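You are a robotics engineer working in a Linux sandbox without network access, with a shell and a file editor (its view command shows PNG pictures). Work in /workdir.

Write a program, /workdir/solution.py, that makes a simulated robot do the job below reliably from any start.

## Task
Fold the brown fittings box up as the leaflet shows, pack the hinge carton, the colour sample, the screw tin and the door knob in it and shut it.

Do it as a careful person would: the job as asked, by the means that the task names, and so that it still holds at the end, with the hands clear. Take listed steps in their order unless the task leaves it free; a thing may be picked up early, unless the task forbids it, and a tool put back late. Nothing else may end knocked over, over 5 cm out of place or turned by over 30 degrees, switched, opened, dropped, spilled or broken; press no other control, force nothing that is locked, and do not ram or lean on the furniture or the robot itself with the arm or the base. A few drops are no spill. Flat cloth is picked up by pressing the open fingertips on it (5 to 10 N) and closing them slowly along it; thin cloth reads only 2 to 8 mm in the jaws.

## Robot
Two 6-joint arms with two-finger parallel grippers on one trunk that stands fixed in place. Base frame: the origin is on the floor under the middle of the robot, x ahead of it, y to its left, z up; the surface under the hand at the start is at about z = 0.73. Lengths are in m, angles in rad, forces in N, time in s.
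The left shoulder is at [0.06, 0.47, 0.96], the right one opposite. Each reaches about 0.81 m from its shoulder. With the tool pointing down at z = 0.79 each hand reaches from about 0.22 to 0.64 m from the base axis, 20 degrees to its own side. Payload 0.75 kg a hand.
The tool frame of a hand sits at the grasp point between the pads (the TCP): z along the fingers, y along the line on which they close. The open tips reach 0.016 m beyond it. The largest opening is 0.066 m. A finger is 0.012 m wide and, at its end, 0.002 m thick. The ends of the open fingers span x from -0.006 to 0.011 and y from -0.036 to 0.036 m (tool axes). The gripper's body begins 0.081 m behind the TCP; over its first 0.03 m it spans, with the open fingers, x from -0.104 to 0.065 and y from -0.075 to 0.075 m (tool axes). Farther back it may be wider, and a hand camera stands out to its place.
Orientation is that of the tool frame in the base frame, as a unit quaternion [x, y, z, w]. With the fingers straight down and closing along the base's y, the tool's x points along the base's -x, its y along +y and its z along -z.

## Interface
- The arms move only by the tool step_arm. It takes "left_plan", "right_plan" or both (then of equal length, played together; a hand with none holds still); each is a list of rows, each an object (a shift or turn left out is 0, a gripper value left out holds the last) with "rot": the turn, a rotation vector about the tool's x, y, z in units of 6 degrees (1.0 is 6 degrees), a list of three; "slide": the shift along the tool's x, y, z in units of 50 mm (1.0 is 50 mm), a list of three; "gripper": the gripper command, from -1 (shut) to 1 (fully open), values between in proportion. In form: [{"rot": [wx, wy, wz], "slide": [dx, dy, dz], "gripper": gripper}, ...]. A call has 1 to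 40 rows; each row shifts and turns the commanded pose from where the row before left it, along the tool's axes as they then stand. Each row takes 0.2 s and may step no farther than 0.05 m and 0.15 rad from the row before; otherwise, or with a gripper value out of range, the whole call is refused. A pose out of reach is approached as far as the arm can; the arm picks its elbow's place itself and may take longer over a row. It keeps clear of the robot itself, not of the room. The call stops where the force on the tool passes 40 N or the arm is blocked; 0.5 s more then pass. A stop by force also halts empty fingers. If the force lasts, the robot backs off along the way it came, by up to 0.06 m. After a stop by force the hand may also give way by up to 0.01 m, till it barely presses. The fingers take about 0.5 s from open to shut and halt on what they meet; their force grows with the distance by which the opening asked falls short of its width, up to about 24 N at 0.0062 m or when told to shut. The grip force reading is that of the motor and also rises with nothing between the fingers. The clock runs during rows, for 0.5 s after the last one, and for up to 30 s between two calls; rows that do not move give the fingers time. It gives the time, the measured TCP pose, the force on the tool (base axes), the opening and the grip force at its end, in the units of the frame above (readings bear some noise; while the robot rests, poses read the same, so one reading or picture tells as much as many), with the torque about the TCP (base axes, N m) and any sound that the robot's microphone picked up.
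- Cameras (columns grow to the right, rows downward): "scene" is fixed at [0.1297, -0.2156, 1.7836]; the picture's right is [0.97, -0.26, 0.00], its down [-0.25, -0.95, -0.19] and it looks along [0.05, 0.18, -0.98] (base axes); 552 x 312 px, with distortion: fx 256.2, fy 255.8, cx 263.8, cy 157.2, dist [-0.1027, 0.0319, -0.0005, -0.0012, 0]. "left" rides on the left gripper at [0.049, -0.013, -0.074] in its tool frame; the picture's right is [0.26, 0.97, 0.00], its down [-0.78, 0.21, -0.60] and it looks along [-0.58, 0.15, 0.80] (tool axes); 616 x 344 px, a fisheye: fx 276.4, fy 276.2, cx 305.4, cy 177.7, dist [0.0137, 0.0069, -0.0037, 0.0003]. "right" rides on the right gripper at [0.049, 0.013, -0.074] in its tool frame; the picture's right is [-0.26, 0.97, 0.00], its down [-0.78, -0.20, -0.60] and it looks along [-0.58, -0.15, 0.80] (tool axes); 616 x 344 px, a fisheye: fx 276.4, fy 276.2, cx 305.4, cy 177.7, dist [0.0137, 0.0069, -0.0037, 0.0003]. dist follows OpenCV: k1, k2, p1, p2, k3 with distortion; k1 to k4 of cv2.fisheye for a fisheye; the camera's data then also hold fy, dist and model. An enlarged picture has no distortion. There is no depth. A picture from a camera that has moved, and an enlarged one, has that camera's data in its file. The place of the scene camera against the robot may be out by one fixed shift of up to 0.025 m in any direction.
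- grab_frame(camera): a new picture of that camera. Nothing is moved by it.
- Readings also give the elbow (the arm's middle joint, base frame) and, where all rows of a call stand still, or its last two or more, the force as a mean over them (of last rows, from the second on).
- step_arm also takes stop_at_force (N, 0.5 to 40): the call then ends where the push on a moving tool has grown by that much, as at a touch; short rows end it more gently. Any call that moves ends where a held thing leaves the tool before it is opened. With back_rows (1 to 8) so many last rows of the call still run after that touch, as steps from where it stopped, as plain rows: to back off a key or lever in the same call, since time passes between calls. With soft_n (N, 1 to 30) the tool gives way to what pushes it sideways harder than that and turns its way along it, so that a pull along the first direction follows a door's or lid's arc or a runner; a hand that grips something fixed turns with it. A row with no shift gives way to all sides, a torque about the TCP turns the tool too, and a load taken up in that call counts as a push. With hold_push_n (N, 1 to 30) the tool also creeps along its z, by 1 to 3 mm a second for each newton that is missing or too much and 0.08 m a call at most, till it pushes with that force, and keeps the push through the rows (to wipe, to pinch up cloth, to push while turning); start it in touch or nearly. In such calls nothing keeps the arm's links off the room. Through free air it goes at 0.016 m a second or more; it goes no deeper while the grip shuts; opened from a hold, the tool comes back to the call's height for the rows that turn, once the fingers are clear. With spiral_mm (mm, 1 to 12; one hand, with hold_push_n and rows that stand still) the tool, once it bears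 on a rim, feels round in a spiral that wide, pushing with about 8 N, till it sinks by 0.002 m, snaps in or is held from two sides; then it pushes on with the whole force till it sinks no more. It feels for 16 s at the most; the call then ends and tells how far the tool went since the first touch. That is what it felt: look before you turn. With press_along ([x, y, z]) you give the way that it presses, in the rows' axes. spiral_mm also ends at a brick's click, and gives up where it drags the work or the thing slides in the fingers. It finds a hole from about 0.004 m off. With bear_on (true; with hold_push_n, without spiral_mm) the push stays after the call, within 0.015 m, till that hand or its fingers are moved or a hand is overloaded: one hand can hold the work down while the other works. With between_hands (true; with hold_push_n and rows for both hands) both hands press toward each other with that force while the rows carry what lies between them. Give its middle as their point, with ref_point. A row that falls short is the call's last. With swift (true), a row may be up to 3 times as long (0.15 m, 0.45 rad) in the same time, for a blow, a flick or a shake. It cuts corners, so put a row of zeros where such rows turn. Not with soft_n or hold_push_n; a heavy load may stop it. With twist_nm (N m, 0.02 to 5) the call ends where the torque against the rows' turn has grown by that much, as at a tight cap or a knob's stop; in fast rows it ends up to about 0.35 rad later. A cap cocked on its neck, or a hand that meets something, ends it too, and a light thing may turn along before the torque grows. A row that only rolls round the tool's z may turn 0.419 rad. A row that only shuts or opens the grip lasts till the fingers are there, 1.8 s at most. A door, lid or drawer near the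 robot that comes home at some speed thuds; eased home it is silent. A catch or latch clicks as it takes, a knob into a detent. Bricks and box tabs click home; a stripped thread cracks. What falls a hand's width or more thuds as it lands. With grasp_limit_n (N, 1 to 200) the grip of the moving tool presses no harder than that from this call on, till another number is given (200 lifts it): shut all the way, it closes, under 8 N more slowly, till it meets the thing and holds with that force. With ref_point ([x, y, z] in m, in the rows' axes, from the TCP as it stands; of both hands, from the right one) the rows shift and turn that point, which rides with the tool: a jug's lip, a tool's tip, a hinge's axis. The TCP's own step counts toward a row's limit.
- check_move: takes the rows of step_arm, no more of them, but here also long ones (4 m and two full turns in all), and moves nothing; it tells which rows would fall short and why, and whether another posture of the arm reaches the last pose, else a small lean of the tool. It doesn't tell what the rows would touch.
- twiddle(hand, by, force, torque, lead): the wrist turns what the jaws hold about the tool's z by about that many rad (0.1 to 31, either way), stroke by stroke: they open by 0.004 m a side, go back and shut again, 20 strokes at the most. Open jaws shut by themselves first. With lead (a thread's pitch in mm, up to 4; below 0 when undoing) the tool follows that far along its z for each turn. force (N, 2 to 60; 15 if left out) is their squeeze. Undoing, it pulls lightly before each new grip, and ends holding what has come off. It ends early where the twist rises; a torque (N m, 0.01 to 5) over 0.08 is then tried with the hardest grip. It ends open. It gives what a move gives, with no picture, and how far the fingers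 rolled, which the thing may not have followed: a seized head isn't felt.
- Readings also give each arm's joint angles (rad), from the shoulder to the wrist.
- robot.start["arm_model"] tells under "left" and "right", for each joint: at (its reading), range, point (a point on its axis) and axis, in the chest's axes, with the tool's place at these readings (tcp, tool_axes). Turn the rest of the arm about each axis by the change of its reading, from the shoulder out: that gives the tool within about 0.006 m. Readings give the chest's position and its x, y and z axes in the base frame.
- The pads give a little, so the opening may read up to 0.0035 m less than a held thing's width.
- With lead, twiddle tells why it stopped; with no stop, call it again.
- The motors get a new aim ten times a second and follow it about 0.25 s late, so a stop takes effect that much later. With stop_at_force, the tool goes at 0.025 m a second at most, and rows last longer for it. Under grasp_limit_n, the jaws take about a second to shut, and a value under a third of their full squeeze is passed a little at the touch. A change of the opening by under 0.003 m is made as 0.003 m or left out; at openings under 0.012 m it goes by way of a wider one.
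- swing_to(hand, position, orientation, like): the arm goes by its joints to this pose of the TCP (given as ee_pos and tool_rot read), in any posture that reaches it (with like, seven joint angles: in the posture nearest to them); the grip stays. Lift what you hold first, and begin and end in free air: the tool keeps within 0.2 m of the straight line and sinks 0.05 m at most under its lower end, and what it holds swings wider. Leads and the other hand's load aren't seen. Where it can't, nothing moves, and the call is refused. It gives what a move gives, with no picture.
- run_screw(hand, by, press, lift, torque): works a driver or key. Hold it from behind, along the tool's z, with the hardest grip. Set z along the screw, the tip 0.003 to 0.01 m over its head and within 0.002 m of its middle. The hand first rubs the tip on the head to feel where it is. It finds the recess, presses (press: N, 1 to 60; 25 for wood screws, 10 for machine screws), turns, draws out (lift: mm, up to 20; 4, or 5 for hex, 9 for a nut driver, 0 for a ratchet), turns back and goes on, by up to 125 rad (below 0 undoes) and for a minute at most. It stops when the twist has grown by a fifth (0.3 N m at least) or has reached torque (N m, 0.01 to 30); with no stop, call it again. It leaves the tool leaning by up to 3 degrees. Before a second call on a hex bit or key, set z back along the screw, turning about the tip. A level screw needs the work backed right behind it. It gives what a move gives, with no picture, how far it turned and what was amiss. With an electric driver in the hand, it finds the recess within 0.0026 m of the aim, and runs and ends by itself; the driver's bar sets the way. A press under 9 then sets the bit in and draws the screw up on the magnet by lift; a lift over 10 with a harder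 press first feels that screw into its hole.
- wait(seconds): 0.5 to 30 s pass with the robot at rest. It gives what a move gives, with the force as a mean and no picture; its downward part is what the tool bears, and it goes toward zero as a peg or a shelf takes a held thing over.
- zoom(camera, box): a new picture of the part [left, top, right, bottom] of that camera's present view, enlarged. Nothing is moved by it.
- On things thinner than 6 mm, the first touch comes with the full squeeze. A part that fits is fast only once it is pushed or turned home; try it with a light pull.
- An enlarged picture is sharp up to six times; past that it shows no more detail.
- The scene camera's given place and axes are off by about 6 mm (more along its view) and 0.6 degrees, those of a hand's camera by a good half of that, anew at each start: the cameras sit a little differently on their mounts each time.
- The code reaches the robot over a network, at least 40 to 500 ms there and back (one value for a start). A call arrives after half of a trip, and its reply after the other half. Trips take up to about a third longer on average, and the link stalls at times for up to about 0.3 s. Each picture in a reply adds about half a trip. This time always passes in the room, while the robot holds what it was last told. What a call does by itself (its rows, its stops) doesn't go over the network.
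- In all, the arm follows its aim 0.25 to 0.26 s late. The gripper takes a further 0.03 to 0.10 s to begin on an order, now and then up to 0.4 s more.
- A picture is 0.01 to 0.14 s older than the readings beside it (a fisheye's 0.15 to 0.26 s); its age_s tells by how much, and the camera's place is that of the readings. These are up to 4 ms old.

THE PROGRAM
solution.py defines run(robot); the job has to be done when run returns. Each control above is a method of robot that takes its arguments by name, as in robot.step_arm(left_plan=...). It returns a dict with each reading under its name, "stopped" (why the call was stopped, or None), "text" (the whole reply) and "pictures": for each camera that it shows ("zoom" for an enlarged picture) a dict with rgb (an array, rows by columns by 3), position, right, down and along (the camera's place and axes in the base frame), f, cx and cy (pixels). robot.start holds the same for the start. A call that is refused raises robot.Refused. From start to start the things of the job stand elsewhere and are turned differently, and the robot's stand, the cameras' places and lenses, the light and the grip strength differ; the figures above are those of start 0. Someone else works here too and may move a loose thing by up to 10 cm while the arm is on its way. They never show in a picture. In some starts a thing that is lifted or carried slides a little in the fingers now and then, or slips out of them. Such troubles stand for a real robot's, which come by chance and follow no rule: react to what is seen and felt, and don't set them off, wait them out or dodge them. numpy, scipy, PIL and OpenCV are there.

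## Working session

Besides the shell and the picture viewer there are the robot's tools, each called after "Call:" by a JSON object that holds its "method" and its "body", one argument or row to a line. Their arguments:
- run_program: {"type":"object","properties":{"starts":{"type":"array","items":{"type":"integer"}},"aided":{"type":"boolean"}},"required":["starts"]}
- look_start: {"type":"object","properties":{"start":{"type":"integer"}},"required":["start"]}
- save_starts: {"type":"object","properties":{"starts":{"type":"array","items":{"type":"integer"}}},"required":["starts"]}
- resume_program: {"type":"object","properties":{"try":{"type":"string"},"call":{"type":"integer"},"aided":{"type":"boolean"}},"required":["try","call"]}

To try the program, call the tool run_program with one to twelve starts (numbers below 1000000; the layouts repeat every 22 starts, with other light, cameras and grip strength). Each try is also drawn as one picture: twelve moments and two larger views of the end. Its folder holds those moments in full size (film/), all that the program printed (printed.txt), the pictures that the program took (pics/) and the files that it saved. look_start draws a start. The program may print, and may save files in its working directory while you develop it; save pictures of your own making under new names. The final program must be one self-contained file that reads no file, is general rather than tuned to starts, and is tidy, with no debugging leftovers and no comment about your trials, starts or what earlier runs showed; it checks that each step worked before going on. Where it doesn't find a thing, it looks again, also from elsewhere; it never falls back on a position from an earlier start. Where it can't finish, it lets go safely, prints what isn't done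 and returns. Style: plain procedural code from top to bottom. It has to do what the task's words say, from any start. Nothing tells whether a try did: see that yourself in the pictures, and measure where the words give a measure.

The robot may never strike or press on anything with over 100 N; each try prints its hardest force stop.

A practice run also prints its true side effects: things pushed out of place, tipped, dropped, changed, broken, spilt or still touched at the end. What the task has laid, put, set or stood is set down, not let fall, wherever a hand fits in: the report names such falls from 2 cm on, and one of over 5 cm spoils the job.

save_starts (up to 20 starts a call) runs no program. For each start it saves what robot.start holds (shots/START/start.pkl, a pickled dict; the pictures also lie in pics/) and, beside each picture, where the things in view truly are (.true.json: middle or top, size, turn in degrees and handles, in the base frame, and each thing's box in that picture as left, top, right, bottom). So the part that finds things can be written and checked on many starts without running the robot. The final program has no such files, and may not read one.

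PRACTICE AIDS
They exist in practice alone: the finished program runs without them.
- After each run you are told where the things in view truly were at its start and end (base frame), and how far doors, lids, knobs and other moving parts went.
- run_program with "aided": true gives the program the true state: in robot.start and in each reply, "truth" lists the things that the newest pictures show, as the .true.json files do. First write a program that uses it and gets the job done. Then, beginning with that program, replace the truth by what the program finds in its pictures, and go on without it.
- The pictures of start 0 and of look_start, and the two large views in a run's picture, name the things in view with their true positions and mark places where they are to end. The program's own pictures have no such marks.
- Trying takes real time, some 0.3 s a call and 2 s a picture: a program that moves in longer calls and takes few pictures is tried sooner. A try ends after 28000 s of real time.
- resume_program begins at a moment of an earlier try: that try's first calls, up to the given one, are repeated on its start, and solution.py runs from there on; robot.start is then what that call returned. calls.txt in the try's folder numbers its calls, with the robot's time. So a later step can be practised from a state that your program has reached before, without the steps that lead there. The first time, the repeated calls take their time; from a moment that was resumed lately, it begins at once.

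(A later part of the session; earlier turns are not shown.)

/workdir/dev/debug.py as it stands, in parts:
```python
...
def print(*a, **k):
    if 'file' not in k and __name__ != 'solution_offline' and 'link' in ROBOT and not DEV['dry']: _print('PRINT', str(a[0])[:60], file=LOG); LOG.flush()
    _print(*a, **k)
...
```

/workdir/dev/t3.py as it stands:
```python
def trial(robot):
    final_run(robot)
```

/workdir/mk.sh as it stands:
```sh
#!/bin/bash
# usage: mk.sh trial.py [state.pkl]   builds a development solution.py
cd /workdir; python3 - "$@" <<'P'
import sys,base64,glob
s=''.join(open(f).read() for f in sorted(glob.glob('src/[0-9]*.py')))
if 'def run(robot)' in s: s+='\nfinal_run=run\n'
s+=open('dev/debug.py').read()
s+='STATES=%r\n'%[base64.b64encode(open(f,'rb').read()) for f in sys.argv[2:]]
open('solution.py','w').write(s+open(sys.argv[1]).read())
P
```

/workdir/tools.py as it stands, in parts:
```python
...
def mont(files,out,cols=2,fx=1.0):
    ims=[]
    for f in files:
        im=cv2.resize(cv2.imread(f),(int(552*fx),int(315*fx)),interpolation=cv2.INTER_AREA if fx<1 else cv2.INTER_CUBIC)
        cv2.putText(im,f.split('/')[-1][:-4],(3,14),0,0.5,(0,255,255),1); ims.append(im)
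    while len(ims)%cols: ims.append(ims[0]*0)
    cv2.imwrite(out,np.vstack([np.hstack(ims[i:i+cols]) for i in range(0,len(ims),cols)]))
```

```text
truly, parts that move: brown fittings box lid turns from 90 (shut) to 0 (open) degrees: 0 at the start, -11 to 94.6 on the way, 94.6 at the end; brown fittings box back wall turns from 90 (shut) to 0 (open) degrees: -0 at the start, -1.1 to 90.5 on the way, 87.7 at the end; brown fittings box left lid wing turns from 90 (shut) to 0 (open) degrees: 0 at the start, -0.2 to 165.1 on the way, 96 at the end; brown fittings box right lid wing turns from 90 (shut) to 0 (open) degrees: 0 at the start, 0 to 162 on the way, 94.5 at the end; brown fittings box lid flap turns from 90 (shut) to 0 (open) degrees: 0 at the start, -19 to 111.1 on the way, 85.1 at the end; brown fittings box left back ear turns from 90 (shut) to 0 (open) degrees: 0 at the start, -68.9 to 151.3 on the way, 89.5 at the end; brown fittings box front wall turns from 90 (shut) to 0 (open) degrees: -0 at the start, -0 to 90.5 on the way, 89.5 at the end; brown fittings box wall top turns from 90 (shut) to 0 (open) degrees: -0 at the start, -0 to 98.2 on the way, 84.4 at the end

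start 155: the program ran to its end; ended at 1084 s after 540 calls; force stops 0; side effects: none; picture: runs/090_start155/film.png
truly, at the start (base frame, m): brown fittings box middle [0.42, -0.142, 0.731], turned -6.0 degrees; hinge carton middle [0.345, -0.581, 0.741], turned 133.0 degrees; brown fittings box inside top [0.42, -0.14, 0.733], turned -6.0 degrees; colour sample middle [0.445, -0.437, 0.739], turned -20.0 degrees; screw tin middle [0.317, 0.332, 0.74], turned -97.0 degrees; door knob middle [0.521, 0.244, 0.741], turned -120.0 degrees; brown fittings box inner wall middle [0.403, -0.311, 0.731], turned to -0.0 degrees (shut 90.0, open 0.0); brown fittings box wall top middle [0.406, -0.283, 0.731], turned to -0.0 degrees (shut 90.0, open 0.0); brown fittings box right front ear middle [0.525, -0.266, 0.731], turned to -0.0 degrees (shut 90.0, open 0.0); brown fittings box front wall middle [0.409, -0.254, 0.731], turned to -0.0 degrees (shut 90.0, open 0.0); brown fittings box left back ear middle [0.315, -0.019, 0.731], turned to 0.0 degrees (shut 90.0, open 0.0); brown fittings box left front ear middle [0.292, -0.242, 0.731], turned to -0.0 degrees (shut 90.0, open 0.0); brown fittings box right side middle [0.537, -0.154, 0.731], turned to 0.0 degrees (shut 90.0, open 0.0); brown fittings box left lid wing middle [0.336, 0.09, 0.731], turned to 0.0 degrees (shut 90.0, open 0.0); brown fittings box left side middle [0.303, -0.13, 0.731], turned to 0.0 degrees (shut 90.0, open 0.0); brown fittings box back wall middle [0.431, -0.03, 0.731], turned to -0.0 degrees (shut 90.0, open 0.0)
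truly, at the end (base frame, m): brown fittings box middle [0.394, -0.051, 0.731], turned 0.0 degrees; brown fittings box inside top [0.394, -0.05, 0.733], turned 0.0 degrees; brown fittings box wall top middle [0.394, -0.135, 0.783], turned to 86.9 degrees (shut 90.0, open 0.0); brown fittings box front wall middle [0.394, -0.138, 0.757], turned to 89.4 degrees (shut 90.0, open 0.0); brown fittings box back wall middle [0.395, 0.036, 0.757], turned to 87.7 degrees (shut 90.0, open 0.0); brown fittings box inner wall middle [0.394, -0.131, 0.758], turned to 92.3 degrees (shut 90.0, open 0.0); brown fittings box left back ear middle [0.332, 0.032, 0.757], turned to 89.5 degrees (shut 90.0, open 0.0); brown fittings box lid flap middle [0.394, -0.127, 0.755], turned to 85.1 degrees (shut 90.0, open 0.0); brown fittings box lid middle [0.394, -0.044, 0.779], turned to 94.6 degrees (shut 90.0, open 0.0); brown fittings box left side middle [0.303, -0.051, 0.757], turned to 89.8 degrees (shut 90.0, open 0.0); brown fittings box left lid wing middle [0.309, -0.047, 0.759], turned to 94.0 degrees (shut 90.0, open 0.0); brown fittings box right lid wing middle [0.48, -0.047, 0.759], turned to 93.4 degrees (shut 90.0, open 0.0); brown fittings box right side middle [0.486, -0.052, 0.757], turned to 90.2 degrees (shut 90.0, open 0.0); leaflet middle [0.713, -0.088, 0.863], turned -99.0 degrees
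truly, parts that move: brown fittings box inner wall turns from 90 (shut) to 0 (open) degrees: -0 at the start, -0 to 110.3 on the way, 92.3 at the end; brown fittings box wall top turns from 90 (shut) to 0 (open) degrees: -0 at the start, -0 to 97.7 on the way, 86.9 at the end; brown fittings box right front ear turns from 90 (shut) to 0 (open) degrees: -0 at the start, -46.8 to 150.1 on the way, 89.6 at the end; brown fittings box front wall turns from 90 (shut) to 0 (open) degrees: -0 at the start, -0 to 90.5 on the way, 89.4 at the end; brown fittings box left back ear turns from 90 (shut) to 0 (open) degrees: 0 at the start, -32.6 to 150.2 on the way, 89.5 at the end; brown fittings box left front ear turns from 90 (shut) to 0 (open) degrees: -0 at the start, -32.7 to 149.6 on the way, 89.6 at the end; brown fittings box right side turns from 90 (shut) to 0 (open) degrees: 0 at the start, 0 to 151.3 on the way, 90.2 at the end; brown fittings box left lid wing turns from 90 (shut) to 0 (open) degrees: 0 at the start, -0.6 to 160.7 on the way, 94 at the end

start 156: the program ran to its end; ended at 1036 s after 531 calls; force stops 0; side effects: none; picture: runs/090_start156/film.png
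truly, at the start (base frame, m): brown fittings box middle [0.396, 0.153, 0.731], turned 159.0 degrees; hinge carton middle [0.458, -0.387, 0.741], turned 179.0 degrees; brown fittings box inside top [0.396, 0.151, 0.733], turned 159.0 degrees; colour sample middle [0.334, -0.338, 0.739], turned 41.0 degrees; screw tin middle [0.65, 0.398, 0.74], turned -29.0 degrees; door knob middle [0.387, 0.433, 0.741], turned -147.0 degrees; brown fittings box front wall middle [0.437, 0.258, 0.731], turned to -0.0 degrees (shut 90.0, open 0.0); brown fittings box wall top middle [0.447, 0.285, 0.731], turned to -0.0 degrees (shut 90.0, open 0.0); brown fittings box inner wall middle [0.457, 0.311, 0.731], turned to -0.0 degrees (shut 90.0, open 0.0); brown fittings box lid middle [0.318, -0.052, 0.731], turned to 0.0 degrees (shut 90.0, open 0.0); brown fittings box lid flap middle [0.281, -0.147, 0.731], turned to 0.0 degrees (shut 90.0, open 0.0); brown fittings box right front ear middle [0.328, 0.3, 0.731], turned to -0.0 degrees (shut 90.0, open 0.0); brown fittings box left lid wing middle [0.416, -0.093, 0.731], turned to 0.0 degrees (shut 90.0, open 0.0); brown fittings box left front ear middle [0.546, 0.216, 0.731], turned to -0.0 degrees (shut 90.0, open 0.0); brown fittings box right side middle [0.287, 0.195, 0.731], turned to 0.0 degrees (shut 90.0, open 0.0); brown fittings box right lid wing middle [0.217, -0.017, 0.731], turned to 0.0 degrees (shut 90.0, open 0.0)
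truly, at the end (base frame, m): brown fittings box middle [0.388, 0.048, 0.731], turned -178.0 degrees; brown fittings box wall top middle [0.385, 0.132, 0.783], turned to 84.9 degrees (shut 90.0, open 0.0); brown fittings box back wall middle [0.39, -0.04, 0.757], turned to 87.7 degrees (shut 90.0, open 0.0); brown fittings box front wall middle [0.385, 0.135, 0.757], turned to 89.5 degrees (shut 90.0, open 0.0); brown fittings box right back ear middle [0.327, -0.037, 0.757], turned to 89.5 degrees (shut 90.0, open 0.0); brown fittings box inner wall middle [0.385, 0.128, 0.758], turned to 94.3 degrees (shut 90.0, open 0.0); brown fittings box lid middle [0.388, 0.041, 0.779], turned to 94.6 degrees (shut 90.0, open 0.0); brown fittings box right lid wing middle [0.303, 0.041, 0.759], turned to 98.1 degrees (shut 90.0, open 0.0); brown fittings box right side middle [0.296, 0.045, 0.757], turned to 89.9 degrees (shut 90.0, open 0.0); brown fittings box left side middle [0.479, 0.051, 0.757], turned to 89.7 degrees (shut 90.0, open 0.0); concealed hinge middle [0.325, -0.515, 0.752], turned -90.0 degrees; hinge holder middle [0.383, -0.515, 0.742], turned -90.0 degrees; concealed hinge middle [0.445, -0.515, 0.752], turned -90.0 degrees; leaflet middle [0.696, 0.126, 0.863], turned -99.0 degrees
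truly, parts that move: brown fittings box front wall turns from 90 (shut) to 0 (open) degrees: -0 at the start, -0 to 90.5 on the way, 89.5 at the end; brown fittings box wall top turns from 90 (shut) to 0 (open) degrees: -0 at the start, -0 to 97.7 on the way, 84.9 at the end; brown fittings box inner wall turns from 90 (shut) to 0 (open) degrees: -0 at the start, -0 to 109.3 on the way, 94.3 at the end; brown fittings box lid turns from 90 (shut) to 0 (open) degrees: 0 at the start, -8.2 to 94.6 on the way, 94.6 at the end; brown fittings box lid flap turns from 90 (shut) to 0 (open) degrees: 0 at the start, -20.1 to 111.1 on the way, 85.2 at the end; brown fittings box right front ear turns from 90 (shut) to 0 (open) degrees: -0 at the start, -38.8 to 149.1 on the way, 89.6 at the end; brown fittings box left lid wing turns from 90 (shut) to 0 (open) degrees: 0 at the start, -0.1 to 167.2 on the way, 98.2 at the end; brown fittings box left front ear turns from 90 (shut) to 0 (open) degrees: -0 at the start, -28.1 to 150.4 on the way, 89.6 at the end

start 157: the program ran to its end; ended at 1260 s after 624 calls; force stops 0; side effects: none; picture: runs/090_start157/film.png
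truly, at the start (base frame, m): brown fittings box middle [0.47, 0.04, 0.731], turned 168.0 degrees; hinge carton middle [0.51, -0.357, 0.741], turned 154.0 degrees; brown fittings box inside top [0.469, 0.038, 0.733], turned 168.0 degrees; colour sample middle [0.391, -0.453, 0.739], turned -120.0 degrees; screw tin middle [0.437, 0.325, 0.74], turned -175.0 degrees; door knob middle [0.539, 0.379, 0.741], turned -131.0 degrees; brown fittings box lid middle [0.423, -0.175, 0.731], turned to 0.0 degrees (shut 90.0, open 0.0); brown fittings box back wall middle [0.446, -0.07, 0.731], turned to -0.0 degrees (shut 90.0, open 0.0); brown fittings box right lid wing middle [0.318, -0.155, 0.731], turned to 0.0 degrees (shut 90.0, open 0.0); brown fittings box right back ear middle [0.331, -0.045, 0.731], turned to 0.0 degrees (shut 90.0, open 0.0); brown fittings box right side middle [0.355, 0.065, 0.731], turned to 0.0 degrees (shut 90.0, open 0.0); brown fittings box left lid wing middle [0.526, -0.201, 0.731], turned to 0.0 degrees (shut 90.0, open 0.0); brown fittings box lid flap middle [0.401, -0.275, 0.731], turned to 0.0 degrees (shut 90.0, open 0.0); brown fittings box right front ear middle [0.38, 0.175, 0.731], turned to -0.0 degrees (shut 90.0, open 0.0); brown fittings box left back ear middle [0.56, -0.095, 0.731], turned to 0.0 degrees (shut 90.0, open 0.0); brown fittings box front wall middle [0.494, 0.149, 0.731], turned to -0.0 degrees (shut 90.0, open 0.0)
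truly, at the end (base frame, m): brown fittings box middle [0.403, 0.035, 0.731], turned -178.0 degrees; brown fittings box inside top [0.403, 0.033, 0.733], turned -178.0 degrees; brown fittings box wall top middle [0.401, 0.118, 0.783], turned to 84.2 degrees (shut 90.0, open 0.0); brown fittings box back wall middle [0.406, -0.053, 0.757], turned to 87.7 degrees (shut 90.0, open 0.0); brown fittings box front wall middle [0.4, 0.122, 0.757], turned to 89.5 degrees (shut 90.0, open 0.0); brown fittings box right back ear middle [0.342, -0.05, 0.757], turned to 89.5 degrees (shut 90.0, open 0.0); brown fittings box inner wall middle [0.401, 0.115, 0.758], turned to 95.0 degrees (shut 90.0, open 0.0); brown fittings box lid flap middle [0.401, 0.11, 0.755], turned to 85.1 degrees (shut 90.0, open 0.0); brown fittings box lid middle [0.403, 0.028, 0.779], turned to 94.6 degrees (shut 90.0, open 0.0); brown fittings box right lid wing middle [0.317, 0.028, 0.759], turned to 92.0 degrees (shut 90.0, open 0.0); brown fittings box right side middle [0.311, 0.032, 0.757], turned to 89.9 degrees (shut 90.0, open 0.0); brown fittings box left lid wing middle [0.489, 0.033, 0.759], turned to 93.6 degrees (shut 90.0, open 0.0); brown fittings box left side middle [0.494, 0.038, 0.757], turned to 91.4 degrees (shut 90.0, open 0.0); concealed hinge middle [0.425, -0.615, 0.752], turned -90.0 degrees; leaflet middle [0.822, -0.137, 0.863], turned -104.0 degrees; hinge holder middle [0.483, -0.615, 0.742], turned -90.0 degrees
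truly, parts that move: brown fittings box lid turns from 90 (shut) to 0 (open) degrees: 0 at the start, -11.1 to 94.6 on the way, 94.6 at the end; brown fittings box back wall turns from 90 (shut) to 0 (open) degrees: -0 at the start, -0.8 to 90.5 on the way, 87.7 at the end; brown fittings box right lid wing turns from 90 (shut) to 0 (open) degrees: 0 at the start, -0.2 to 162.1 on the way, 92 at the end; brown fittings box right back ear turns from 90 (shut) to 0 (open) degrees: 0 at the start, -50.3 to 150.1 on the way, 89.5 at the end; brown fittings box right side turns from 90 (shut) to 0 (open) degrees: 0 at the start, 0 to 152.3 on the way, 89.9 at the end; brown fittings box left lid wing turns from 90 (shut) to 0 (open) degrees: 0 at the start, 0 to 165.1 on the way, 93.6 at the end; brown fittings box lid flap turns from 90 (shut) to 0 (open) degrees: 0 at the start, -23 to 105.5 on the way, 85.1 at the end; brown fittings box right front ear turns from 90 (shut) to 0 (open) degrees: -0 at the start, -50.4 to 149.8 on the way, 89.6 at the end
the box is not to be seen; looking again
the box is not to be seen; looking again
the box is not to be seen; looking again
the box is not to be seen; looking again

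start 158: the program ran to its end; ended at 1205 s after 535 calls; force stops 0; side effects: none; picture: runs/090_start158/film.png
truly, at the start (base frame, m): brown fittings box middle [0.417, 0.049, 0.731], turned -176.0 degrees; hinge carton middle [0.487, -0.324, 0.741], turned 168.0 degrees; brown fittings box inside top [0.417, 0.047, 0.733], turned -176.0 degrees; colour sample middle [0.584, -0.453, 0.739], turned 93.0 degrees; screw tin middle [0.569, 0.416, 0.74], turned -51.0 degrees; door knob middle [0.439, 0.391, 0.741], turned 81.0 degrees; brown fittings box wall top middle [0.407, 0.19, 0.731], turned to -0.0 degrees (shut 90.0, open 0.0); brown fittings box inner wall middle [0.405, 0.218, 0.732], turned to -0.0 degrees (shut 90.0, open 0.0); brown fittings box front wall middle [0.409, 0.161, 0.731], turned to 0.0 degrees (shut 90.0, open 0.0); brown fittings box right front ear middle [0.292, 0.153, 0.732], turned to 0.0 degrees (shut 90.0, open 0.0); brown fittings box left front ear middle [0.526, 0.17, 0.732], turned to 0.0 degrees (shut 90.0, open 0.0); brown fittings box right side middle [0.3, 0.041, 0.731], turned to -0.0 degrees (shut 90.0, open 0.0); brown fittings box right back ear middle [0.308, -0.071, 0.731], turned to 0.0 degrees (shut 90.0, open 0.0); brown fittings box right lid wing middle [0.326, -0.181, 0.731], turned to 0.0 degrees (shut 90.0, open 0.0); brown fittings box left side middle [0.534, 0.057, 0.731], turned to -0.0 degrees (shut 90.0, open 0.0); brown fittings box back wall middle [0.425, -0.063, 0.731], turned to -0.0 degrees (shut 90.0, open 0.0)
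truly, at the end (base frame, m): brown fittings box middle [0.393, 0.051, 0.731], turned 178.0 degrees; brown fittings box wall top middle [0.395, 0.135, 0.783], turned to 86.9 degrees (shut 90.0, open 0.0); brown fittings box front wall middle [0.395, 0.138, 0.757], turned to 89.4 degrees (shut 90.0, open 0.0); brown fittings box back wall middle [0.39, -0.036, 0.757], turned to 87.7 degrees (shut 90.0, open 0.0); brown fittings box inner wall middle [0.395, 0.131, 0.758], turned to 92.3 degrees (shut 90.0, open 0.0); brown fittings box lid middle [0.392, 0.044, 0.779], turned to 94.6 degrees (shut 90.0, open 0.0); brown fittings box right lid wing middle [0.307, 0.049, 0.759], turned to 94.4 degrees (shut 90.0, open 0.0); brown fittings box right side middle [0.301, 0.054, 0.757], turned to 90.1 degrees (shut 90.0, open 0.0); brown fittings box left lid wing middle [0.478, 0.044, 0.759], turned to 93.2 degrees (shut 90.0, open 0.0); brown fittings box left side middle [0.484, 0.049, 0.757], turned to 89.7 degrees (shut 90.0, open 0.0); concealed hinge middle [0.425, -0.565, 0.752], turned -90.0 degrees; hinge holder middle [0.483, -0.565, 0.742], turned -90.0 degrees; concealed hinge middle [0.545, -0.565, 0.752], turned -90.0 degrees
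truly, parts that move: brown fittings box wall top turns from 90 (shut) to 0 (open) degrees: -0 at the start, -0 to 97.8 on the way, 86.9 at the end; brown fittings box inner wall turns from 90 (shut) to 0 (open) degrees: -0 at the start, -0 to 110.2 on the way, 92.3 at the end; brown fittings box front wall turns from 90 (shut) to 0 (open) degrees: 0 at the start, 0 to 90.7 on the way, 89.4 at the end; brown fittings box right front ear turns from 90 (shut) to 0 (open) degrees: 0 at the start, -50.8 to 150.3 on the way, 89.6 at the end; brown fittings box left front ear turns from 90 (shut) to 0 (open) degrees: 0 at the start, -27.6 to 149.1 on the way, 89.6 at the end; brown fittings box right side turns from 90 (shut) to 0 (open) degrees: -0 at the start, -0.7 to 152.6 on the way, 90.1 at the end; brown fittings box right back ear turns from 90 (shut) to 0 (open) degrees: 0 at the start, -50.8 to 150.2 on the way, 89.5 at the end; brown fittings box right lid wing turns from 90 (shut) to 0 (open) degrees: 0 at the start, 0 to 160.5 on the way, 94.4 at the end

start 159: the program ran to its end; ended at 1137 s after 508 calls; force stops 0; side effects: none; picture: runs/090_start159/film.png
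truly, at the start (base frame, m): brown fittings box middle [0.461, -0.015, 0.731], turned -171.0 degrees; hinge carton middle [0.297, -0.492, 0.741], turned -133.0 degrees; brown fittings box inside top [0.461, -0.017, 0.733], turned -171.0 degrees; colour sample middle [0.281, -0.374, 0.739], turned -27.0 degrees; screw tin middle [0.584, 0.226, 0.74], turned -128.0 degrees; door knob middle [0.354, 0.304, 0.741], turned 78.0 degrees; brown fittings box right lid wing middle [0.392, -0.252, 0.731], turned to 0.0 degrees (shut 90.0, open 0.0); brown fittings box right front ear middle [0.327, 0.077, 0.731], turned to -0.0 degrees (shut 90.0, open 0.0); brown fittings box lid middle [0.497, -0.231, 0.731], turned to 0.0 degrees (shut 90.0, open 0.0); brown fittings box wall top middle [0.438, 0.124, 0.731], turned to -0.0 degrees (shut 90.0, open 0.0); brown fittings box front wall middle [0.443, 0.096, 0.731], turned to -0.0 degrees (shut 90.0, open 0.0); brown fittings box inner wall middle [0.433, 0.152, 0.731], turned to -0.0 degrees (shut 90.0, open 0.0); brown fittings box lid flap middle [0.514, -0.332, 0.731], turned to 0.0 degrees (shut 90.0, open 0.0); brown fittings box right back ear middle [0.364, -0.145, 0.731], turned to 0.0 degrees (shut 90.0, open 0.0); brown fittings box right side middle [0.345, -0.034, 0.731], turned to 0.0 degrees (shut 90.0, open 0.0); brown fittings box back wall middle [0.479, -0.126, 0.731], turned to -0.0 degrees (shut 90.0, open 0.0)
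truly, at the end (base frame, m): brown fittings box middle [0.391, 0.048, 0.731], turned 177.0 degrees; brown fittings box inside top [0.391, 0.046, 0.733], turned 177.0 degrees; brown fittings box wall top middle [0.395, 0.132, 0.783], turned to 85.4 degrees (shut 90.0, open 0.0); brown fittings box front wall middle [0.395, 0.135, 0.757], turned to 89.5 degrees (shut 90.0, open 0.0); brown fittings box back wall middle [0.387, -0.039, 0.757], turned to 87.7 degrees (shut 90.0, open 0.0); brown fittings box inner wall middle [0.395, 0.128, 0.758], turned to 93.7 degrees (shut 90.0, open 0.0); brown fittings box right back ear middle [0.324, -0.032, 0.757], turned to 89.5 degrees (shut 90.0, open 0.0); brown fittings box lid flap middle [0.395, 0.123, 0.755], turned to 85.1 degrees (shut 90.0, open 0.0); brown fittings box lid middle [0.391, 0.041, 0.779], turned to 94.6 degrees (shut 90.0, open 0.0); brown fittings box right lid wing middle [0.306, 0.048, 0.759], turned to 94.1 degrees (shut 90.0, open 0.0); brown fittings box right side middle [0.3, 0.052, 0.757], turned to 89.7 degrees (shut 90.0, open 0.0); brown fittings box left lid wing middle [0.477, 0.04, 0.759], turned to 92.0 degrees (shut 90.0, open 0.0); brown fittings box left side middle [0.482, 0.044, 0.757], turned to 91.4 degrees (shut 90.0, open 0.0); leaflet middle [0.747, -0.094, 0.863], turned -80.0 degrees
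truly, parts that move: brown fittings box right lid wing turns from 90 (shut) to 0 (open) degrees: 0 at the start, -0.1 to 159.7 on the way, 94.1 at the end; brown fittings box right front ear turns from 90 (shut) to 0 (open) degrees: -0 at the start, -68.9 to 150.7 on the way, 89.6 at the end; brown fittings box lid turns from 90 (shut) to 0 (open) degrees: 0 at the start, -8.8 to 94.6 on the way, 94.6 at the end; brown fittings box wall top turns from 90 (shut) to 0 (open) degrees: -0 at the start, -0 to 98 on the way, 85.4 at the end; brown fittings box front wall turns from 90 (shut) to 0 (open) degrees: -0 at the start, -0 to 90.5 on the way, 89.5 at the end; brown fittings box inner wall turns from 90 (shut) to 0 (open) degrees: -0 at the start, -0 to 110.3 on the way, 93.7 at the end; brown fittings box lid flap turns from 90 (shut) to 0 (open) degrees: 0 at the start, -20 to 106.7 on the way, 85.1 at the end; brown fittings box right back ear turns from 90 (shut) to 0 (open) degrees: 0 at the start, -68.8 to 149.7 on the way, 89.5 at the end

start 160: the program ran to its end; ended at 1205 s after 526 calls; force stops 0; side effects: none; picture: runs/090_start160/film.png
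truly, at the start (base frame, m): brown fittings box middle [0.47, -0.011, 0.731], turned 13.0 degrees; hinge carton middle [0.512, -0.386, 0.741], turned 114.0 degrees; brown fittings box inside top [0.469, -0.01, 0.733], turned 13.0 degrees; colour sample middle [0.38, -0.342, 0.739], turned -96.0 degrees; screw tin middle [0.292, 0.396, 0.74], turned -64.0 degrees; door knob middle [0.388, 0.434, 0.741], turned 66.0 degrees; brown fittings box left lid wing middle [0.315, 0.181, 0.731], turned to 0.0 degrees (shut 90.0, open 0.0); brown fittings box lid middle [0.42, 0.202, 0.731], turned to 0.0 degrees (shut 90.0, open 0.0); brown fittings box lid flap middle [0.397, 0.302, 0.731], turned to 0.0 degrees (shut 90.0, open 0.0); brown fittings box back wall middle [0.444, 0.098, 0.731], turned to -0.0 degrees (shut 90.0, open 0.0); brown fittings box left front ear middle [0.381, -0.148, 0.731], turned to -0.0 degrees (shut 90.0, open 0.0); brown fittings box left back ear middle [0.33, 0.071, 0.731], turned to 0.0 degrees (shut 90.0, open 0.0); brown fittings box left side middle [0.356, -0.038, 0.731], turned to 0.0 degrees (shut 90.0, open 0.0); brown fittings box right lid wing middle [0.523, 0.23, 0.731], turned to 0.0 degrees (shut 90.0, open 0.0); brown fittings box front wall middle [0.495, -0.121, 0.731], turned to -0.0 degrees (shut 90.0, open 0.0); brown fittings box right back ear middle [0.558, 0.124, 0.731], turned to 0.0 degrees (shut 90.0, open 0.0)
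truly, at the end (base frame, m): brown fittings box middle [0.397, -0.046, 0.731], turned -1.0 degrees; brown fittings box wall top middle [0.395, -0.129, 0.783], turned to 86.6 degrees (shut 90.0, open 0.0); brown fittings box front wall middle [0.395, -0.133, 0.757], turned to 89.5 degrees (shut 90.0, open 0.0); brown fittings box back wall middle [0.399, 0.042, 0.757], turned to 87.7 degrees (shut 90.0, open 0.0); brown fittings box inner wall middle [0.395, -0.125, 0.758], turned to 92.6 degrees (shut 90.0, open 0.0); brown fittings box lid middle [0.397, -0.039, 0.779], turned to 94.6 degrees (shut 90.0, open 0.0); brown fittings box left lid wing middle [0.31, -0.039, 0.759], turned to 88.0 degrees (shut 90.0, open 0.0); brown fittings box left side middle [0.306, -0.043, 0.757], turned to 90.0 degrees (shut 90.0, open 0.0); brown fittings box right side middle [0.488, -0.048, 0.757], turned to 91.4 degrees (shut 90.0, open 0.0); concealed hinge middle [0.325, -0.615, 0.752], turned -90.0 degrees; hinge holder middle [0.383, -0.615, 0.742], turned -90.0 degrees; concealed hinge middle [0.445, -0.615, 0.752], turned -90.0 degrees; leaflet middle [0.734, -0.081, 0.863], turned -86.0 degrees
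truly, parts that move: brown fittings box left lid wing turns from 90 (shut) to 0 (open) degrees: 0 at the start, -0.3 to 145.4 on the way, 88 at the end; brown fittings box lid turns from 90 (shut) to 0 (open) degrees: 0 at the start, -12.5 to 94.6 on the way, 94.6 at the end; brown fittings box lid flap turns from 90 (shut) to 0 (open) degrees: 0 at the start, -19.6 to 115.4 on the way, 85.1 at the end; brown fittings box back wall turns from 90 (shut) to 0 (open) degrees: -0 at the start, -1.3 to 90.5 on the way, 87.7 at the end; brown fittings box left front ear turns from 90 (shut) to 0 (open) degrees: -0 at the start, -54.1 to 149.6 on the way, 89.6 at the end; brown fittings box left back ear turns from 90 (shut) to 0 (open) degrees: 0 at the start, -54 to 151.1 on the way, 89.5 at the end; brown fittings box left side turns from 90 (shut) to 0 (open) degrees: 0 at the start, 0 to 153.3 on the way, 90 at the end; brown fittings box right lid wing turns from 90 (shut) to 0 (open) degrees: 0 at the start, 0 to 165.5 on the way, 98.2 at the end

start 161: the program ran to its end; ended at 1048 s after 534 calls; force stops 0; side effects: none; picture: runs/090_start161/film.png
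truly, at the start (base frame, m): brown fittings box middle [0.41, -0.046, 0.731], turned 163.0 degrees; hinge carton middle [0.6, -0.426, 0.741], turned 69.0 degrees; brown fittings box inside top [0.409, -0.047, 0.733], turned 163.0 degrees; colour sample middle [0.342, -0.493, 0.739], turned 145.0 degrees; screw tin middle [0.315, 0.197, 0.74], turned 130.0 degrees; door knob middle [0.364, 0.266, 0.741], turned 94.0 degrees; brown fittings box left lid wing middle [0.447, -0.29, 0.731], turned to 0.0 degrees (shut 90.0, open 0.0); brown fittings box right front ear middle [0.331, 0.096, 0.731], turned to -0.0 degrees (shut 90.0, open 0.0); brown fittings box right side middle [0.298, -0.011, 0.731], turned to 0.0 degrees (shut 90.0, open 0.0); brown fittings box front wall middle [0.443, 0.062, 0.731], turned to -0.0 degrees (shut 90.0, open 0.0); brown fittings box wall top middle [0.451, 0.089, 0.731], turned to -0.0 degrees (shut 90.0, open 0.0); brown fittings box left back ear middle [0.489, -0.187, 0.731], turned to 0.0 degrees (shut 90.0, open 0.0); brown fittings box inner wall middle [0.459, 0.117, 0.731], turned to -0.0 degrees (shut 90.0, open 0.0); brown fittings box lid middle [0.346, -0.255, 0.731], turned to 0.0 degrees (shut 90.0, open 0.0); brown fittings box lid flap middle [0.316, -0.353, 0.731], turned to 0.0 degrees (shut 90.0, open 0.0); brown fittings box back wall middle [0.377, -0.153, 0.731], turned to -0.0 degrees (shut 90.0, open 0.0)
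truly, at the end (base frame, m): brown fittings box middle [0.39, 0.055, 0.731], turned 179.0 degrees; brown fittings box inside top [0.39, 0.054, 0.733], turned 179.0 degrees; brown fittings box wall top middle [0.392, 0.139, 0.783], turned to 86.9 degrees (shut 90.0, open 0.0); brown fittings box front wall middle [0.392, 0.142, 0.757], turned to 89.4 degrees (shut 90.0, open 0.0); brown fittings box back wall middle [0.389, -0.032, 0.757], turned to 87.7 degrees (shut 90.0, open 0.0); brown fittings box inner wall middle [0.392, 0.135, 0.758], turned to 92.3 degrees (shut 90.0, open 0.0); brown fittings box right back ear middle [0.326, -0.027, 0.757], turned to 89.5 degrees (shut 90.0, open 0.0); brown fittings box lid flap middle [0.392, 0.13, 0.755], turned to 85.1 degrees (shut 90.0, open 0.0); brown fittings box lid middle [0.39, 0.048, 0.779], turned to 94.6 degrees (shut 90.0, open 0.0); brown fittings box right lid wing middle [0.303, 0.052, 0.759], turned to 89.2 degrees (shut 90.0, open 0.0); brown fittings box right side middle [0.299, 0.057, 0.757], turned to 89.8 degrees (shut 90.0, open 0.0); brown fittings box left lid wing middle [0.475, 0.049, 0.759], turned to 96.1 degrees (shut 90.0, open 0.0); brown fittings box left side middle [0.482, 0.054, 0.757], turned to 89.9 degrees (shut 90.0, open 0.0); leaflet middle [0.767, -0.076, 0.863], turned -105.0 degrees
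truly, parts that move: brown fittings box left lid wing turns from 90 (shut) to 0 (open) degrees: 0 at the start, -0.2 to 161.6 on the way, 96.1 at the end; brown fittings box right front ear turns from 90 (shut) to 0 (open) degrees: -0 at the start, -33.8 to 149.9 on the way, 89.6 at the end; brown fittings box right side turns from 90 (shut) to 0 (open) degrees: 0 at the start, 0 to 148.3 on the way, 89.8 at the end; brown fittings box front wall turns from 90 (shut) to 0 (open) degrees: -0 at the start, -0 to 90.5 on the way, 89.4 at the end; brown fittings box wall top turns from 90 (shut) to 0 (open) degrees: -0 at the start, -0 to 97.6 on the way, 86.9 at the end; brown fittings box left back ear turns from 90 (shut) to 0 (open) degrees: 0 at the start, -41.9 to 151.2 on the way, 89.5 at the end; brown fittings box inner wall turns from 90 (shut) to 0 (open) degrees: -0 at the start, -0 to 108.3 on the way, 92.3 at the end; brown fittings box lid turns from 90 (shut) to 0 (open) degrees: 0 at the start, -7.6 to 94.6 on the way, 94.6 at the end

start 162: the program ran to its end; ended at 1114 s after 528 calls; force stops 0; side effects: none; picture: runs/090_start162/film.png
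truly, at the start (base frame, m): brown fittings box middle [0.505, 0.004, 0.731], turned -177.0 degrees; hinge carton middle [0.43, -0.497, 0.741], turned 8.0 degrees; brown fittings box inside top [0.505, 0.003, 0.733], turned -177.0 degrees; colour sample middle [0.528, -0.404, 0.739], turned 163.0 degrees; screw tin middle [0.381, 0.349, 0.74], turned -87.0 degrees; door knob middle [0.278, 0.182, 0.741], turned -82.0 degrees; brown fittings box right front ear middle [0.383, 0.111, 0.731], turned to -0.0 degrees (shut 90.0, open 0.0); brown fittings box right back ear middle [0.393, -0.113, 0.731], turned to 0.0 degrees (shut 90.0, open 0.0); brown fittings box right lid wing middle [0.408, -0.223, 0.731], turned to 0.0 degrees (shut 90.0, open 0.0); brown fittings box right side middle [0.388, -0.001, 0.731], turned to 0.0 degrees (shut 90.0, open 0.0); brown fittings box front wall middle [0.5, 0.117, 0.731], turned to -0.0 degrees (shut 90.0, open 0.0); brown fittings box wall top middle [0.499, 0.145, 0.731], turned to -0.0 degrees (shut 90.0, open 0.0); brown fittings box inner wall middle [0.497, 0.174, 0.731], turned to -0.0 degrees (shut 90.0, open 0.0); brown fittings box back wall middle [0.51, -0.108, 0.731], turned to -0.0 degrees (shut 90.0, open 0.0); brown fittings box lid middle [0.515, -0.215, 0.731], turned to 0.0 degrees (shut 90.0, open 0.0); brown fittings box lid flap middle [0.52, -0.317, 0.731], turned to 0.0 degrees (shut 90.0, open 0.0)
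truly, at the end (base frame, m): brown fittings box inside top [0.387, 0.04, 0.733], turned -178.0 degrees; brown fittings box wall top middle [0.384, 0.125, 0.783], turned to 84.7 degrees (shut 90.0, open 0.0); brown fittings box back wall middle [0.39, -0.046, 0.757], turned to 87.7 degrees (shut 90.0, open 0.0); brown fittings box front wall middle [0.384, 0.128, 0.757], turned to 89.5 degrees (shut 90.0, open 0.0); brown fittings box right back ear middle [0.327, -0.044, 0.757], turned to 89.5 degrees (shut 90.0, open 0.0); brown fittings box inner wall middle [0.384, 0.121, 0.758], turned to 94.4 degrees (shut 90.0, open 0.0); brown fittings box lid flap middle [0.384, 0.117, 0.756], turned to 85.4 degrees (shut 90.0, open 0.0); brown fittings box lid middle [0.387, 0.034, 0.78], turned to 94.4 degrees (shut 90.0, open 0.0); brown fittings box right lid wing middle [0.301, 0.034, 0.76], turned to 91.8 degrees (shut 90.0, open 0.0); brown fittings box right side middle [0.296, 0.038, 0.757], turned to 90.2 degrees (shut 90.0, open 0.0); brown fittings box left lid wing middle [0.47, 0.04, 0.76], turned to 100.6 degrees (shut 90.0, open 0.0); brown fittings box left side middle [0.478, 0.045, 0.757], turned to 90.7 degrees (shut 90.0, open 0.0); leaflet middle [0.781, -0.053, 0.863], turned -94.0 degrees; concealed hinge middle [0.375, -0.615, 0.752], turned -90.0 degrees; hinge holder middle [0.433, -0.615, 0.742], turned -90.0 degrees
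truly, parts that move: brown fittings box right front ear turns from 90 (shut) to 0 (open) degrees: -0 at the start, -44.4 to 149.3 on the way, 89.6 at the end; brown fittings box right back ear turns from 90 (shut) to 0 (open) degrees: 0 at the start, -44.3 to 150.1 on the way, 89.5 at the end; brown fittings box right lid wing turns from 90 (shut) to 0 (open) degrees: 0 at the start, -0.1 to 160.7 on the way, 91.8 at the end; brown fittings box right side turns from 90 (shut) to 0 (open) degrees: 0 at the start, 0 to 150.6 on the way, 90.2 at the end; brown fittings box front wall turns from 90 (shut) to 0 (open) degrees: -0 at the start, -0 to 90.5 on the way, 89.5 at the end; brown fittings box wall top turns from 90 (shut) to 0 (open) degrees: -0 at the start, -0 to 98 on the way, 84.7 at the end; brown fittings box inner wall turns from 90 (shut) to 0 (open) degrees: -0 at the start, -0 to 109.8 on the way, 94.4 at the end; brown fittings box back wall turns from 90 (shut) to 0 (open) degrees: -0 at the start, -0.9 to 90.5 on the way, 87.7 at the end

start 163: the program ran to its end; ended at 1096 s after 486 calls; force stops 0; side effects: none; picture: runs/090_start163/film.png
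truly, at the start (base frame, m): brown fittings box middle [0.454, 0.073, 0.731], turned -175.0 degrees; hinge carton middle [0.514, -0.366, 0.741], turned 147.0 degrees; brown fittings box inside top [0.455, 0.072, 0.733], turned -175.0 degrees; colour sample middle [0.332, -0.374, 0.739], turned 44.0 degrees; screw tin middle [0.626, 0.203, 0.74], turned -38.0 degrees; brown fittings box front wall middle [0.444, 0.185, 0.731], turned to -0.0 degrees (shut 90.0, open 0.0); brown fittings box right front ear middle [0.328, 0.175, 0.731], turned to -0.0 degrees (shut 90.0, open 0.0); brown fittings box wall top middle [0.442, 0.214, 0.731], turned to -0.0 degrees (shut 90.0, open 0.0); brown fittings box right side middle [0.338, 0.063, 0.731], turned to 0.0 degrees (shut 90.0, open 0.0); brown fittings box inner wall middle [0.439, 0.242, 0.731], turned to -0.0 degrees (shut 90.0, open 0.0); brown fittings box right back ear middle [0.348, -0.048, 0.731], turned to 0.0 degrees (shut 90.0, open 0.0); brown fittings box right lid wing middle [0.368, -0.158, 0.731], turned to 0.0 degrees (shut 90.0, open 0.0); brown fittings box left front ear middle [0.561, 0.196, 0.731], turned to -0.0 degrees (shut 90.0, open 0.0); brown fittings box left side middle [0.571, 0.084, 0.731], turned to 0.0 degrees (shut 90.0, open 0.0); brown fittings box back wall middle [0.464, -0.038, 0.731], turned to -0.0 degrees (shut 90.0, open 0.0); brown fittings box lid middle [0.474, -0.145, 0.731], turned to 0.0 degrees (shut 90.0, open 0.0)
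truly, at the end (base frame, m): brown fittings box wall top middle [0.391, 0.139, 0.783], turned to 86.9 degrees (shut 90.0, open 0.0); brown fittings box front wall middle [0.391, 0.142, 0.757], turned to 89.4 degrees (shut 90.0, open 0.0); brown fittings box back wall middle [0.394, -0.033, 0.757], turned to 87.7 degrees (shut 90.0, open 0.0); brown fittings box inner wall middle [0.392, 0.135, 0.758], turned to 92.3 degrees (shut 90.0, open 0.0); brown fittings box lid flap middle [0.392, 0.13, 0.755], turned to 85.1 degrees (shut 90.0, open 0.0); brown fittings box lid middle [0.393, 0.048, 0.779], turned to 94.6 degrees (shut 90.0, open 0.0); brown fittings box right lid wing middle [0.308, 0.049, 0.759], turned to 96.0 degrees (shut 90.0, open 0.0); brown fittings box right side middle [0.301, 0.054, 0.757], turned to 89.9 degrees (shut 90.0, open 0.0); brown fittings box left side middle [0.484, 0.056, 0.757], turned to 89.9 degrees (shut 90.0, open 0.0); leaflet middle [0.758, -0.109, 0.863], turned -85.0 degrees; concealed hinge middle [0.375, -0.565, 0.752], turned -90.0 degrees; hinge holder middle [0.433, -0.565, 0.742], turned -90.0 degrees; concealed hinge middle [0.495, -0.565, 0.752], turned -90.0 degrees
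truly, parts that move: brown fittings box front wall turns from 90 (shut) to 0 (open) degrees: -0 at the start, -0 to 90.5 on the way, 89.4 at the end; brown fittings box right front ear turns from 90 (shut) to 0 (open) degrees: -0 at the start, -55.2 to 150 on the way, 89.6 at the end; brown fittings box wall top turns from 90 (shut) to 0 (open) degrees: -0 at the start, -0 to 97.7 on the way, 86.9 at the end; brown fittings box right side turns from 90 (shut) to 0 (open) degrees: 0 at the start, 0 to 153.8 on the way, 89.9 at the end; brown fittings box inner wall turns from 90 (shut) to 0 (open) degrees: -0 at the start, -0 to 108.3 on the way, 92.3 at the end; brown fittings box right back ear turns from 90 (shut) to 0 (open) degrees: 0 at the start, -55.1 to 150.8 on the way, 89.5 at the end; brown fittings box right lid wing turns from 90 (shut) to 0 (open) degrees: 0 at the start, 0 to 166.4 on the way, 96 at the end; brown fittings box left front ear turns from 90 (shut) to 0 (open) degrees: -0 at the start, -39.7 to 149 on the way, 89.6 at the end
```

```bash
cd /workdir; ls runs/090_start157 runs/090_start157/film; ls runs/090_start157/pics | wc -l; cat m.py; head -5 runs/090_start157/calls.txt; cat runs/090_start*/printed.txt
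```

```text
runs/090_start157:
calls.txt
film
film.png
pics
printed.txt
solution.py

runs/090_start157/film:
00_0s.png
01_36s.png
02_78s.png
03_140s.png
04_201s.png
05_288s.png
06_410s.png
07_571s.png
08_760s.png
09_945s.png
10_1110s.png
11_1260s.png
442
import sys,glob,os
from tools import *
run=sorted(glob.glob('runs/*'))[-1] if not os.path.isdir('runs/'+sys.argv[1]) else 'runs/'+sys.argv[1]
a=[x for x in sys.argv[1:] if not os.path.isdir('runs/'+x)]
f=sorted(glob.glob(run+'/pics/*.png'),key=lambda s:int(os.path.basename(s).split('_')[0])); f=[x for x in f if not os.path.basename(x).startswith('000')]
f=eval('f['+a[0]+']'); cols=int(a[1]) if len(a)>1 else 3; fx=float(a[2]) if len(a)>2 else 0.9
mont(f,'view/a.png',cols,fx); print(run,len(f))
1 4.4 s step_arm
2 4.5 s zoom
3 6.1 s zoom
4 10.4 s step_arm
5 10.6 s grab_frame
the box is not to be seen; looking again
the box is not to be seen; looking again
the box is not to be seen; looking again
the box is not to be seen; looking again
```

View /workdir/runs/090_start157/film.png

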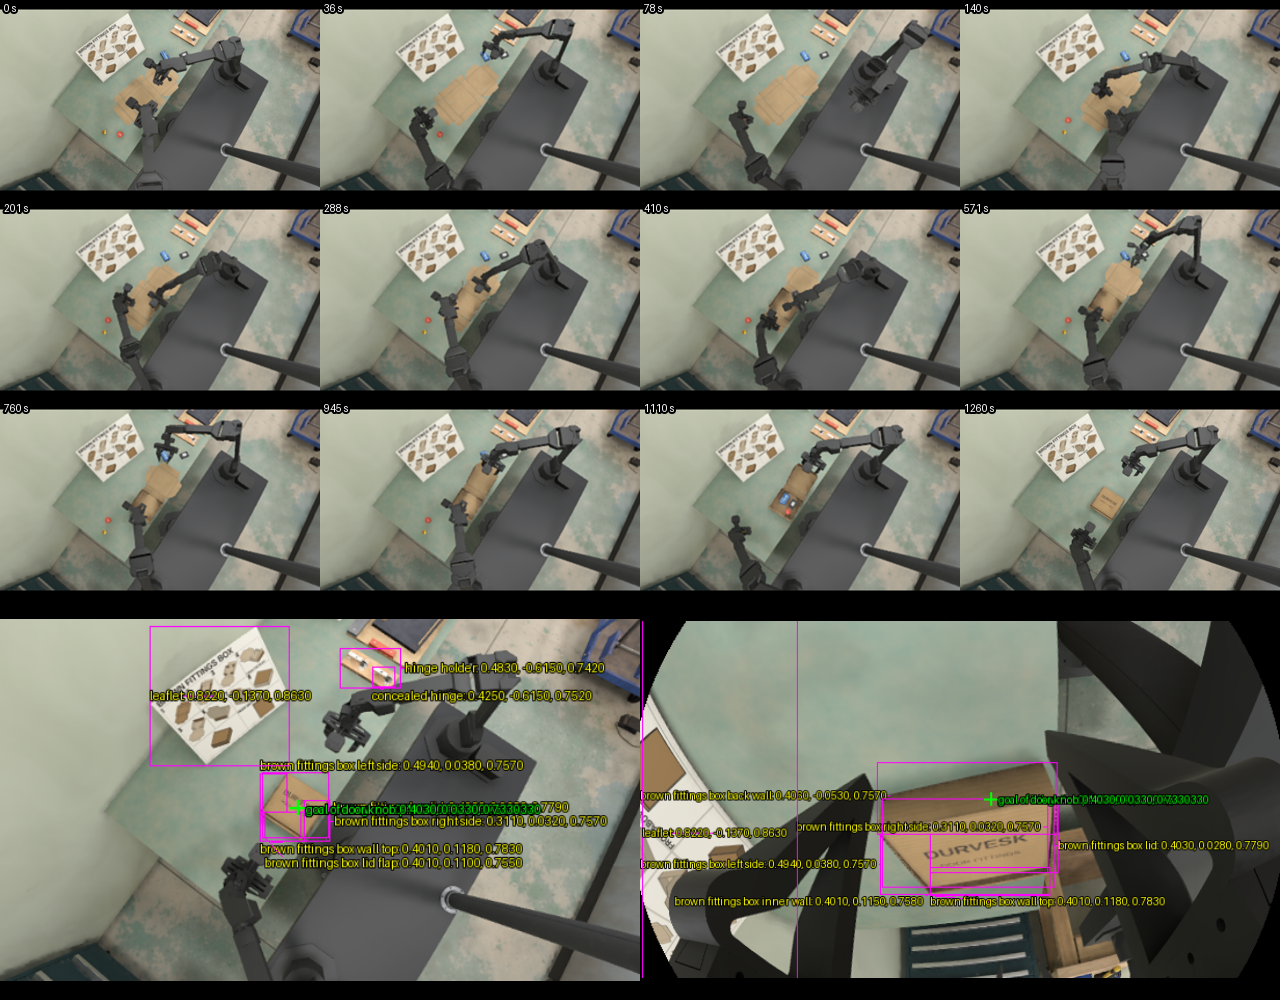

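```bash
cd /workdir; python3 - <<'P'
import re,glob
for d in sorted(glob.glob('runs/090_*')):
    L=[l.split() for l in open(d+'/calls.txt')]
    k=[l[3] for l in L]
    print(d,[ (L[i][0],L[i][1]) for i in range(3,len(L)) if k[i]=='zoom' and k[i-1] in('grab_frame','zoom') and float(L[i][1])>100])
P
cat tools.py | head -30; ls runs/090_start157/pics | sed -n 1,12p
python3 - <<'P'
import glob,sys
sys.path.insert(0,'/workdir')
from tools import *
f=[]
for d in sorted(glob.glob('/workdir/runs/090_*')):
    z=sorted(glob.glob(d+'/pics/*zoom*.png'),key=lambda s:int(s.split('/')[-1].split('_')[0]))
    f+=[z[-4],z[-1]]
mont(f,'/workdir/view/a.png',6,0.42)
P
```

```text
runs/090_start152 []
runs/090_start153 []
runs/090_start154 []
runs/090_start155 []
runs/090_start156 []
runs/090_start157 []
runs/090_start158 []
runs/090_start159 []
runs/090_start160 []
runs/090_start161 []
runs/090_start162 []
runs/090_start163 []
import cv2, json, numpy as np
def load(f):
    c=json.load(open(f[:-4]+'.json'))
    for k in ('position','right','down','along','dist'):
        if k in c: c[k]=np.array(c[k],float)
    c['rgb']=cv2.imread(f)[:,:,::-1].copy(); return c
def project(c,P):
    d=np.asarray(P,float)-c['position']; x,y,z=d@c['right'],d@c['down'],d@c['along']
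    if c.get('model')=='fisheye':
        r=np.hypot(x,y)+1e-12; t=np.arctan2(r,z); k=c['dist']
        td=t*(1+k[0]*t**2+k[1]*t**4+k[2]*t**6+k[3]*t**8); a,b=x*td/r,y*td/r
    else:
        a,b=x/z,y/z
        if 'dist' in c:
            k1,k2,p1,p2,k3=c['dist']; r2=a*a+b*b; s=1+k1*r2+k2*r2**2+k3*r2**3
            a,b=a*s+2*p1*a*b+p2*(r2+2*a*a), b*s+p1*(r2+2*b*b)+2*p2*a*b
    return np.stack([c['cx']+c['f']*a,c['cy']+c.get('fy',c['f'])*b],-1)
def rect(c,o,ex,ey,xr,yr,s=0.0005,grid=0.01):
    xs=np.arange(xr[0],xr[1],s); ys=np.arange(yr[0],yr[1],s); X,Y=np.meshgrid(xs,ys)
    uv=project(c,np.array(o)+X[...,None]*np.array(ex)+Y[...,None]*np.array(ey)).astype(np.float32)
    im=cv2.remap(c['rgb'],uv[...,0],uv[...,1],cv2.INTER_CUBIC)[:,:,::-1].copy()
    if grid:
        o2=im.copy()
        for x in np.arange(np.ceil(xr[0]/grid),xr[1]/grid):
            u=int(round((x*grid-xr[0])/s)); cv2.line(o2,(u,0),(u,len(ys)),(255,255,0) if x%5==0 else (255,255,255),1)
            if x%2==0: cv2.putText(im,str(int(round(x*grid*1000))),(u-10,12),0,0.4,(0,255,255),1)
        for y in np.arange(np.ceil(yr[0]/grid),yr[1]/grid):
            v=int(round((y*grid-yr[0])/s)); cv2.line(o2,(0,v),(len(xs),v),(255,255,0) if y%5==0 else (255,255,255),1)
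            if y%2==0: cv2.putText(im,str(int(round(y*grid*1000))),(0,v+4),0,0.4,(0,255,255),1)
        im=cv2.addWeighted(im,0.75,o2,0.25,0)
000_left.json
000_left.png
000_right.json
000_right.png
000_scene.json
000_scene.png
002_zoom.json
002_zoom.png
003_zoom.json
003_zoom.png
006_left.json
006_left.png
```

View /workdir/view/a.png

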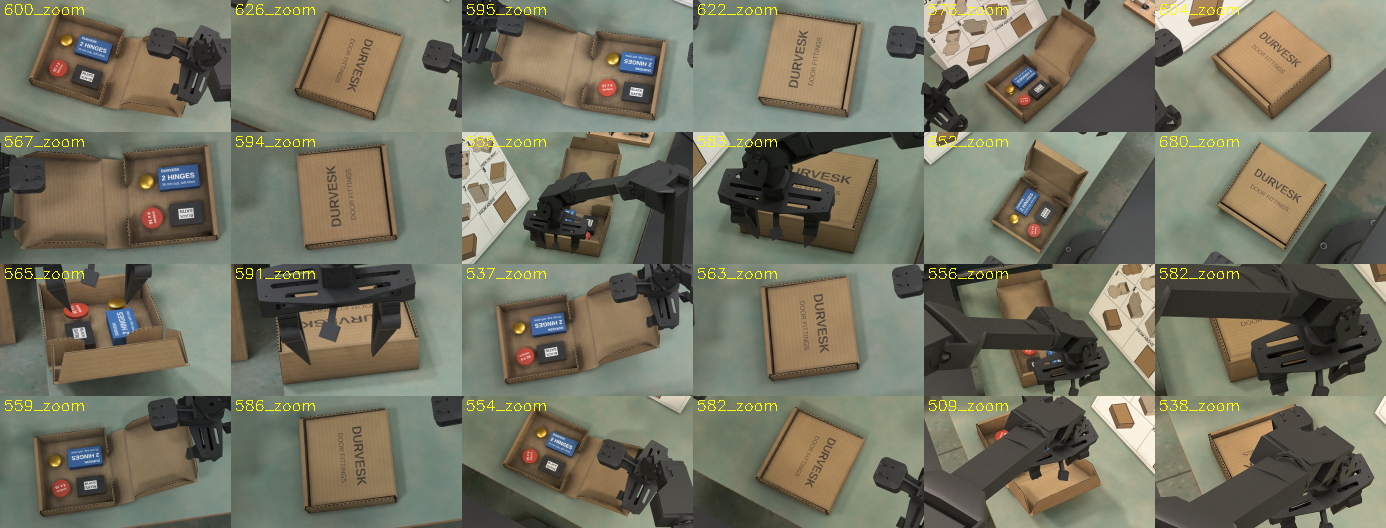

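```bash
cd /workdir; python3 - <<'P'
import glob,sys
sys.path.insert(0,'/workdir')
from tools import *
f=[]
for n in (156,160,163):
    d='/workdir/runs/090_start%d'%n
    z=sorted(glob.glob(d+'/pics/*.png'),key=lambda s:int(s.split('/')[-1].split('_')[0]))
    f+=z[-11:-9]+z[-2:]
mont(f,'/workdir/view/a.png',4,0.55)
P
./mk.sh dev/t3.py
```

```text
(no output)
```

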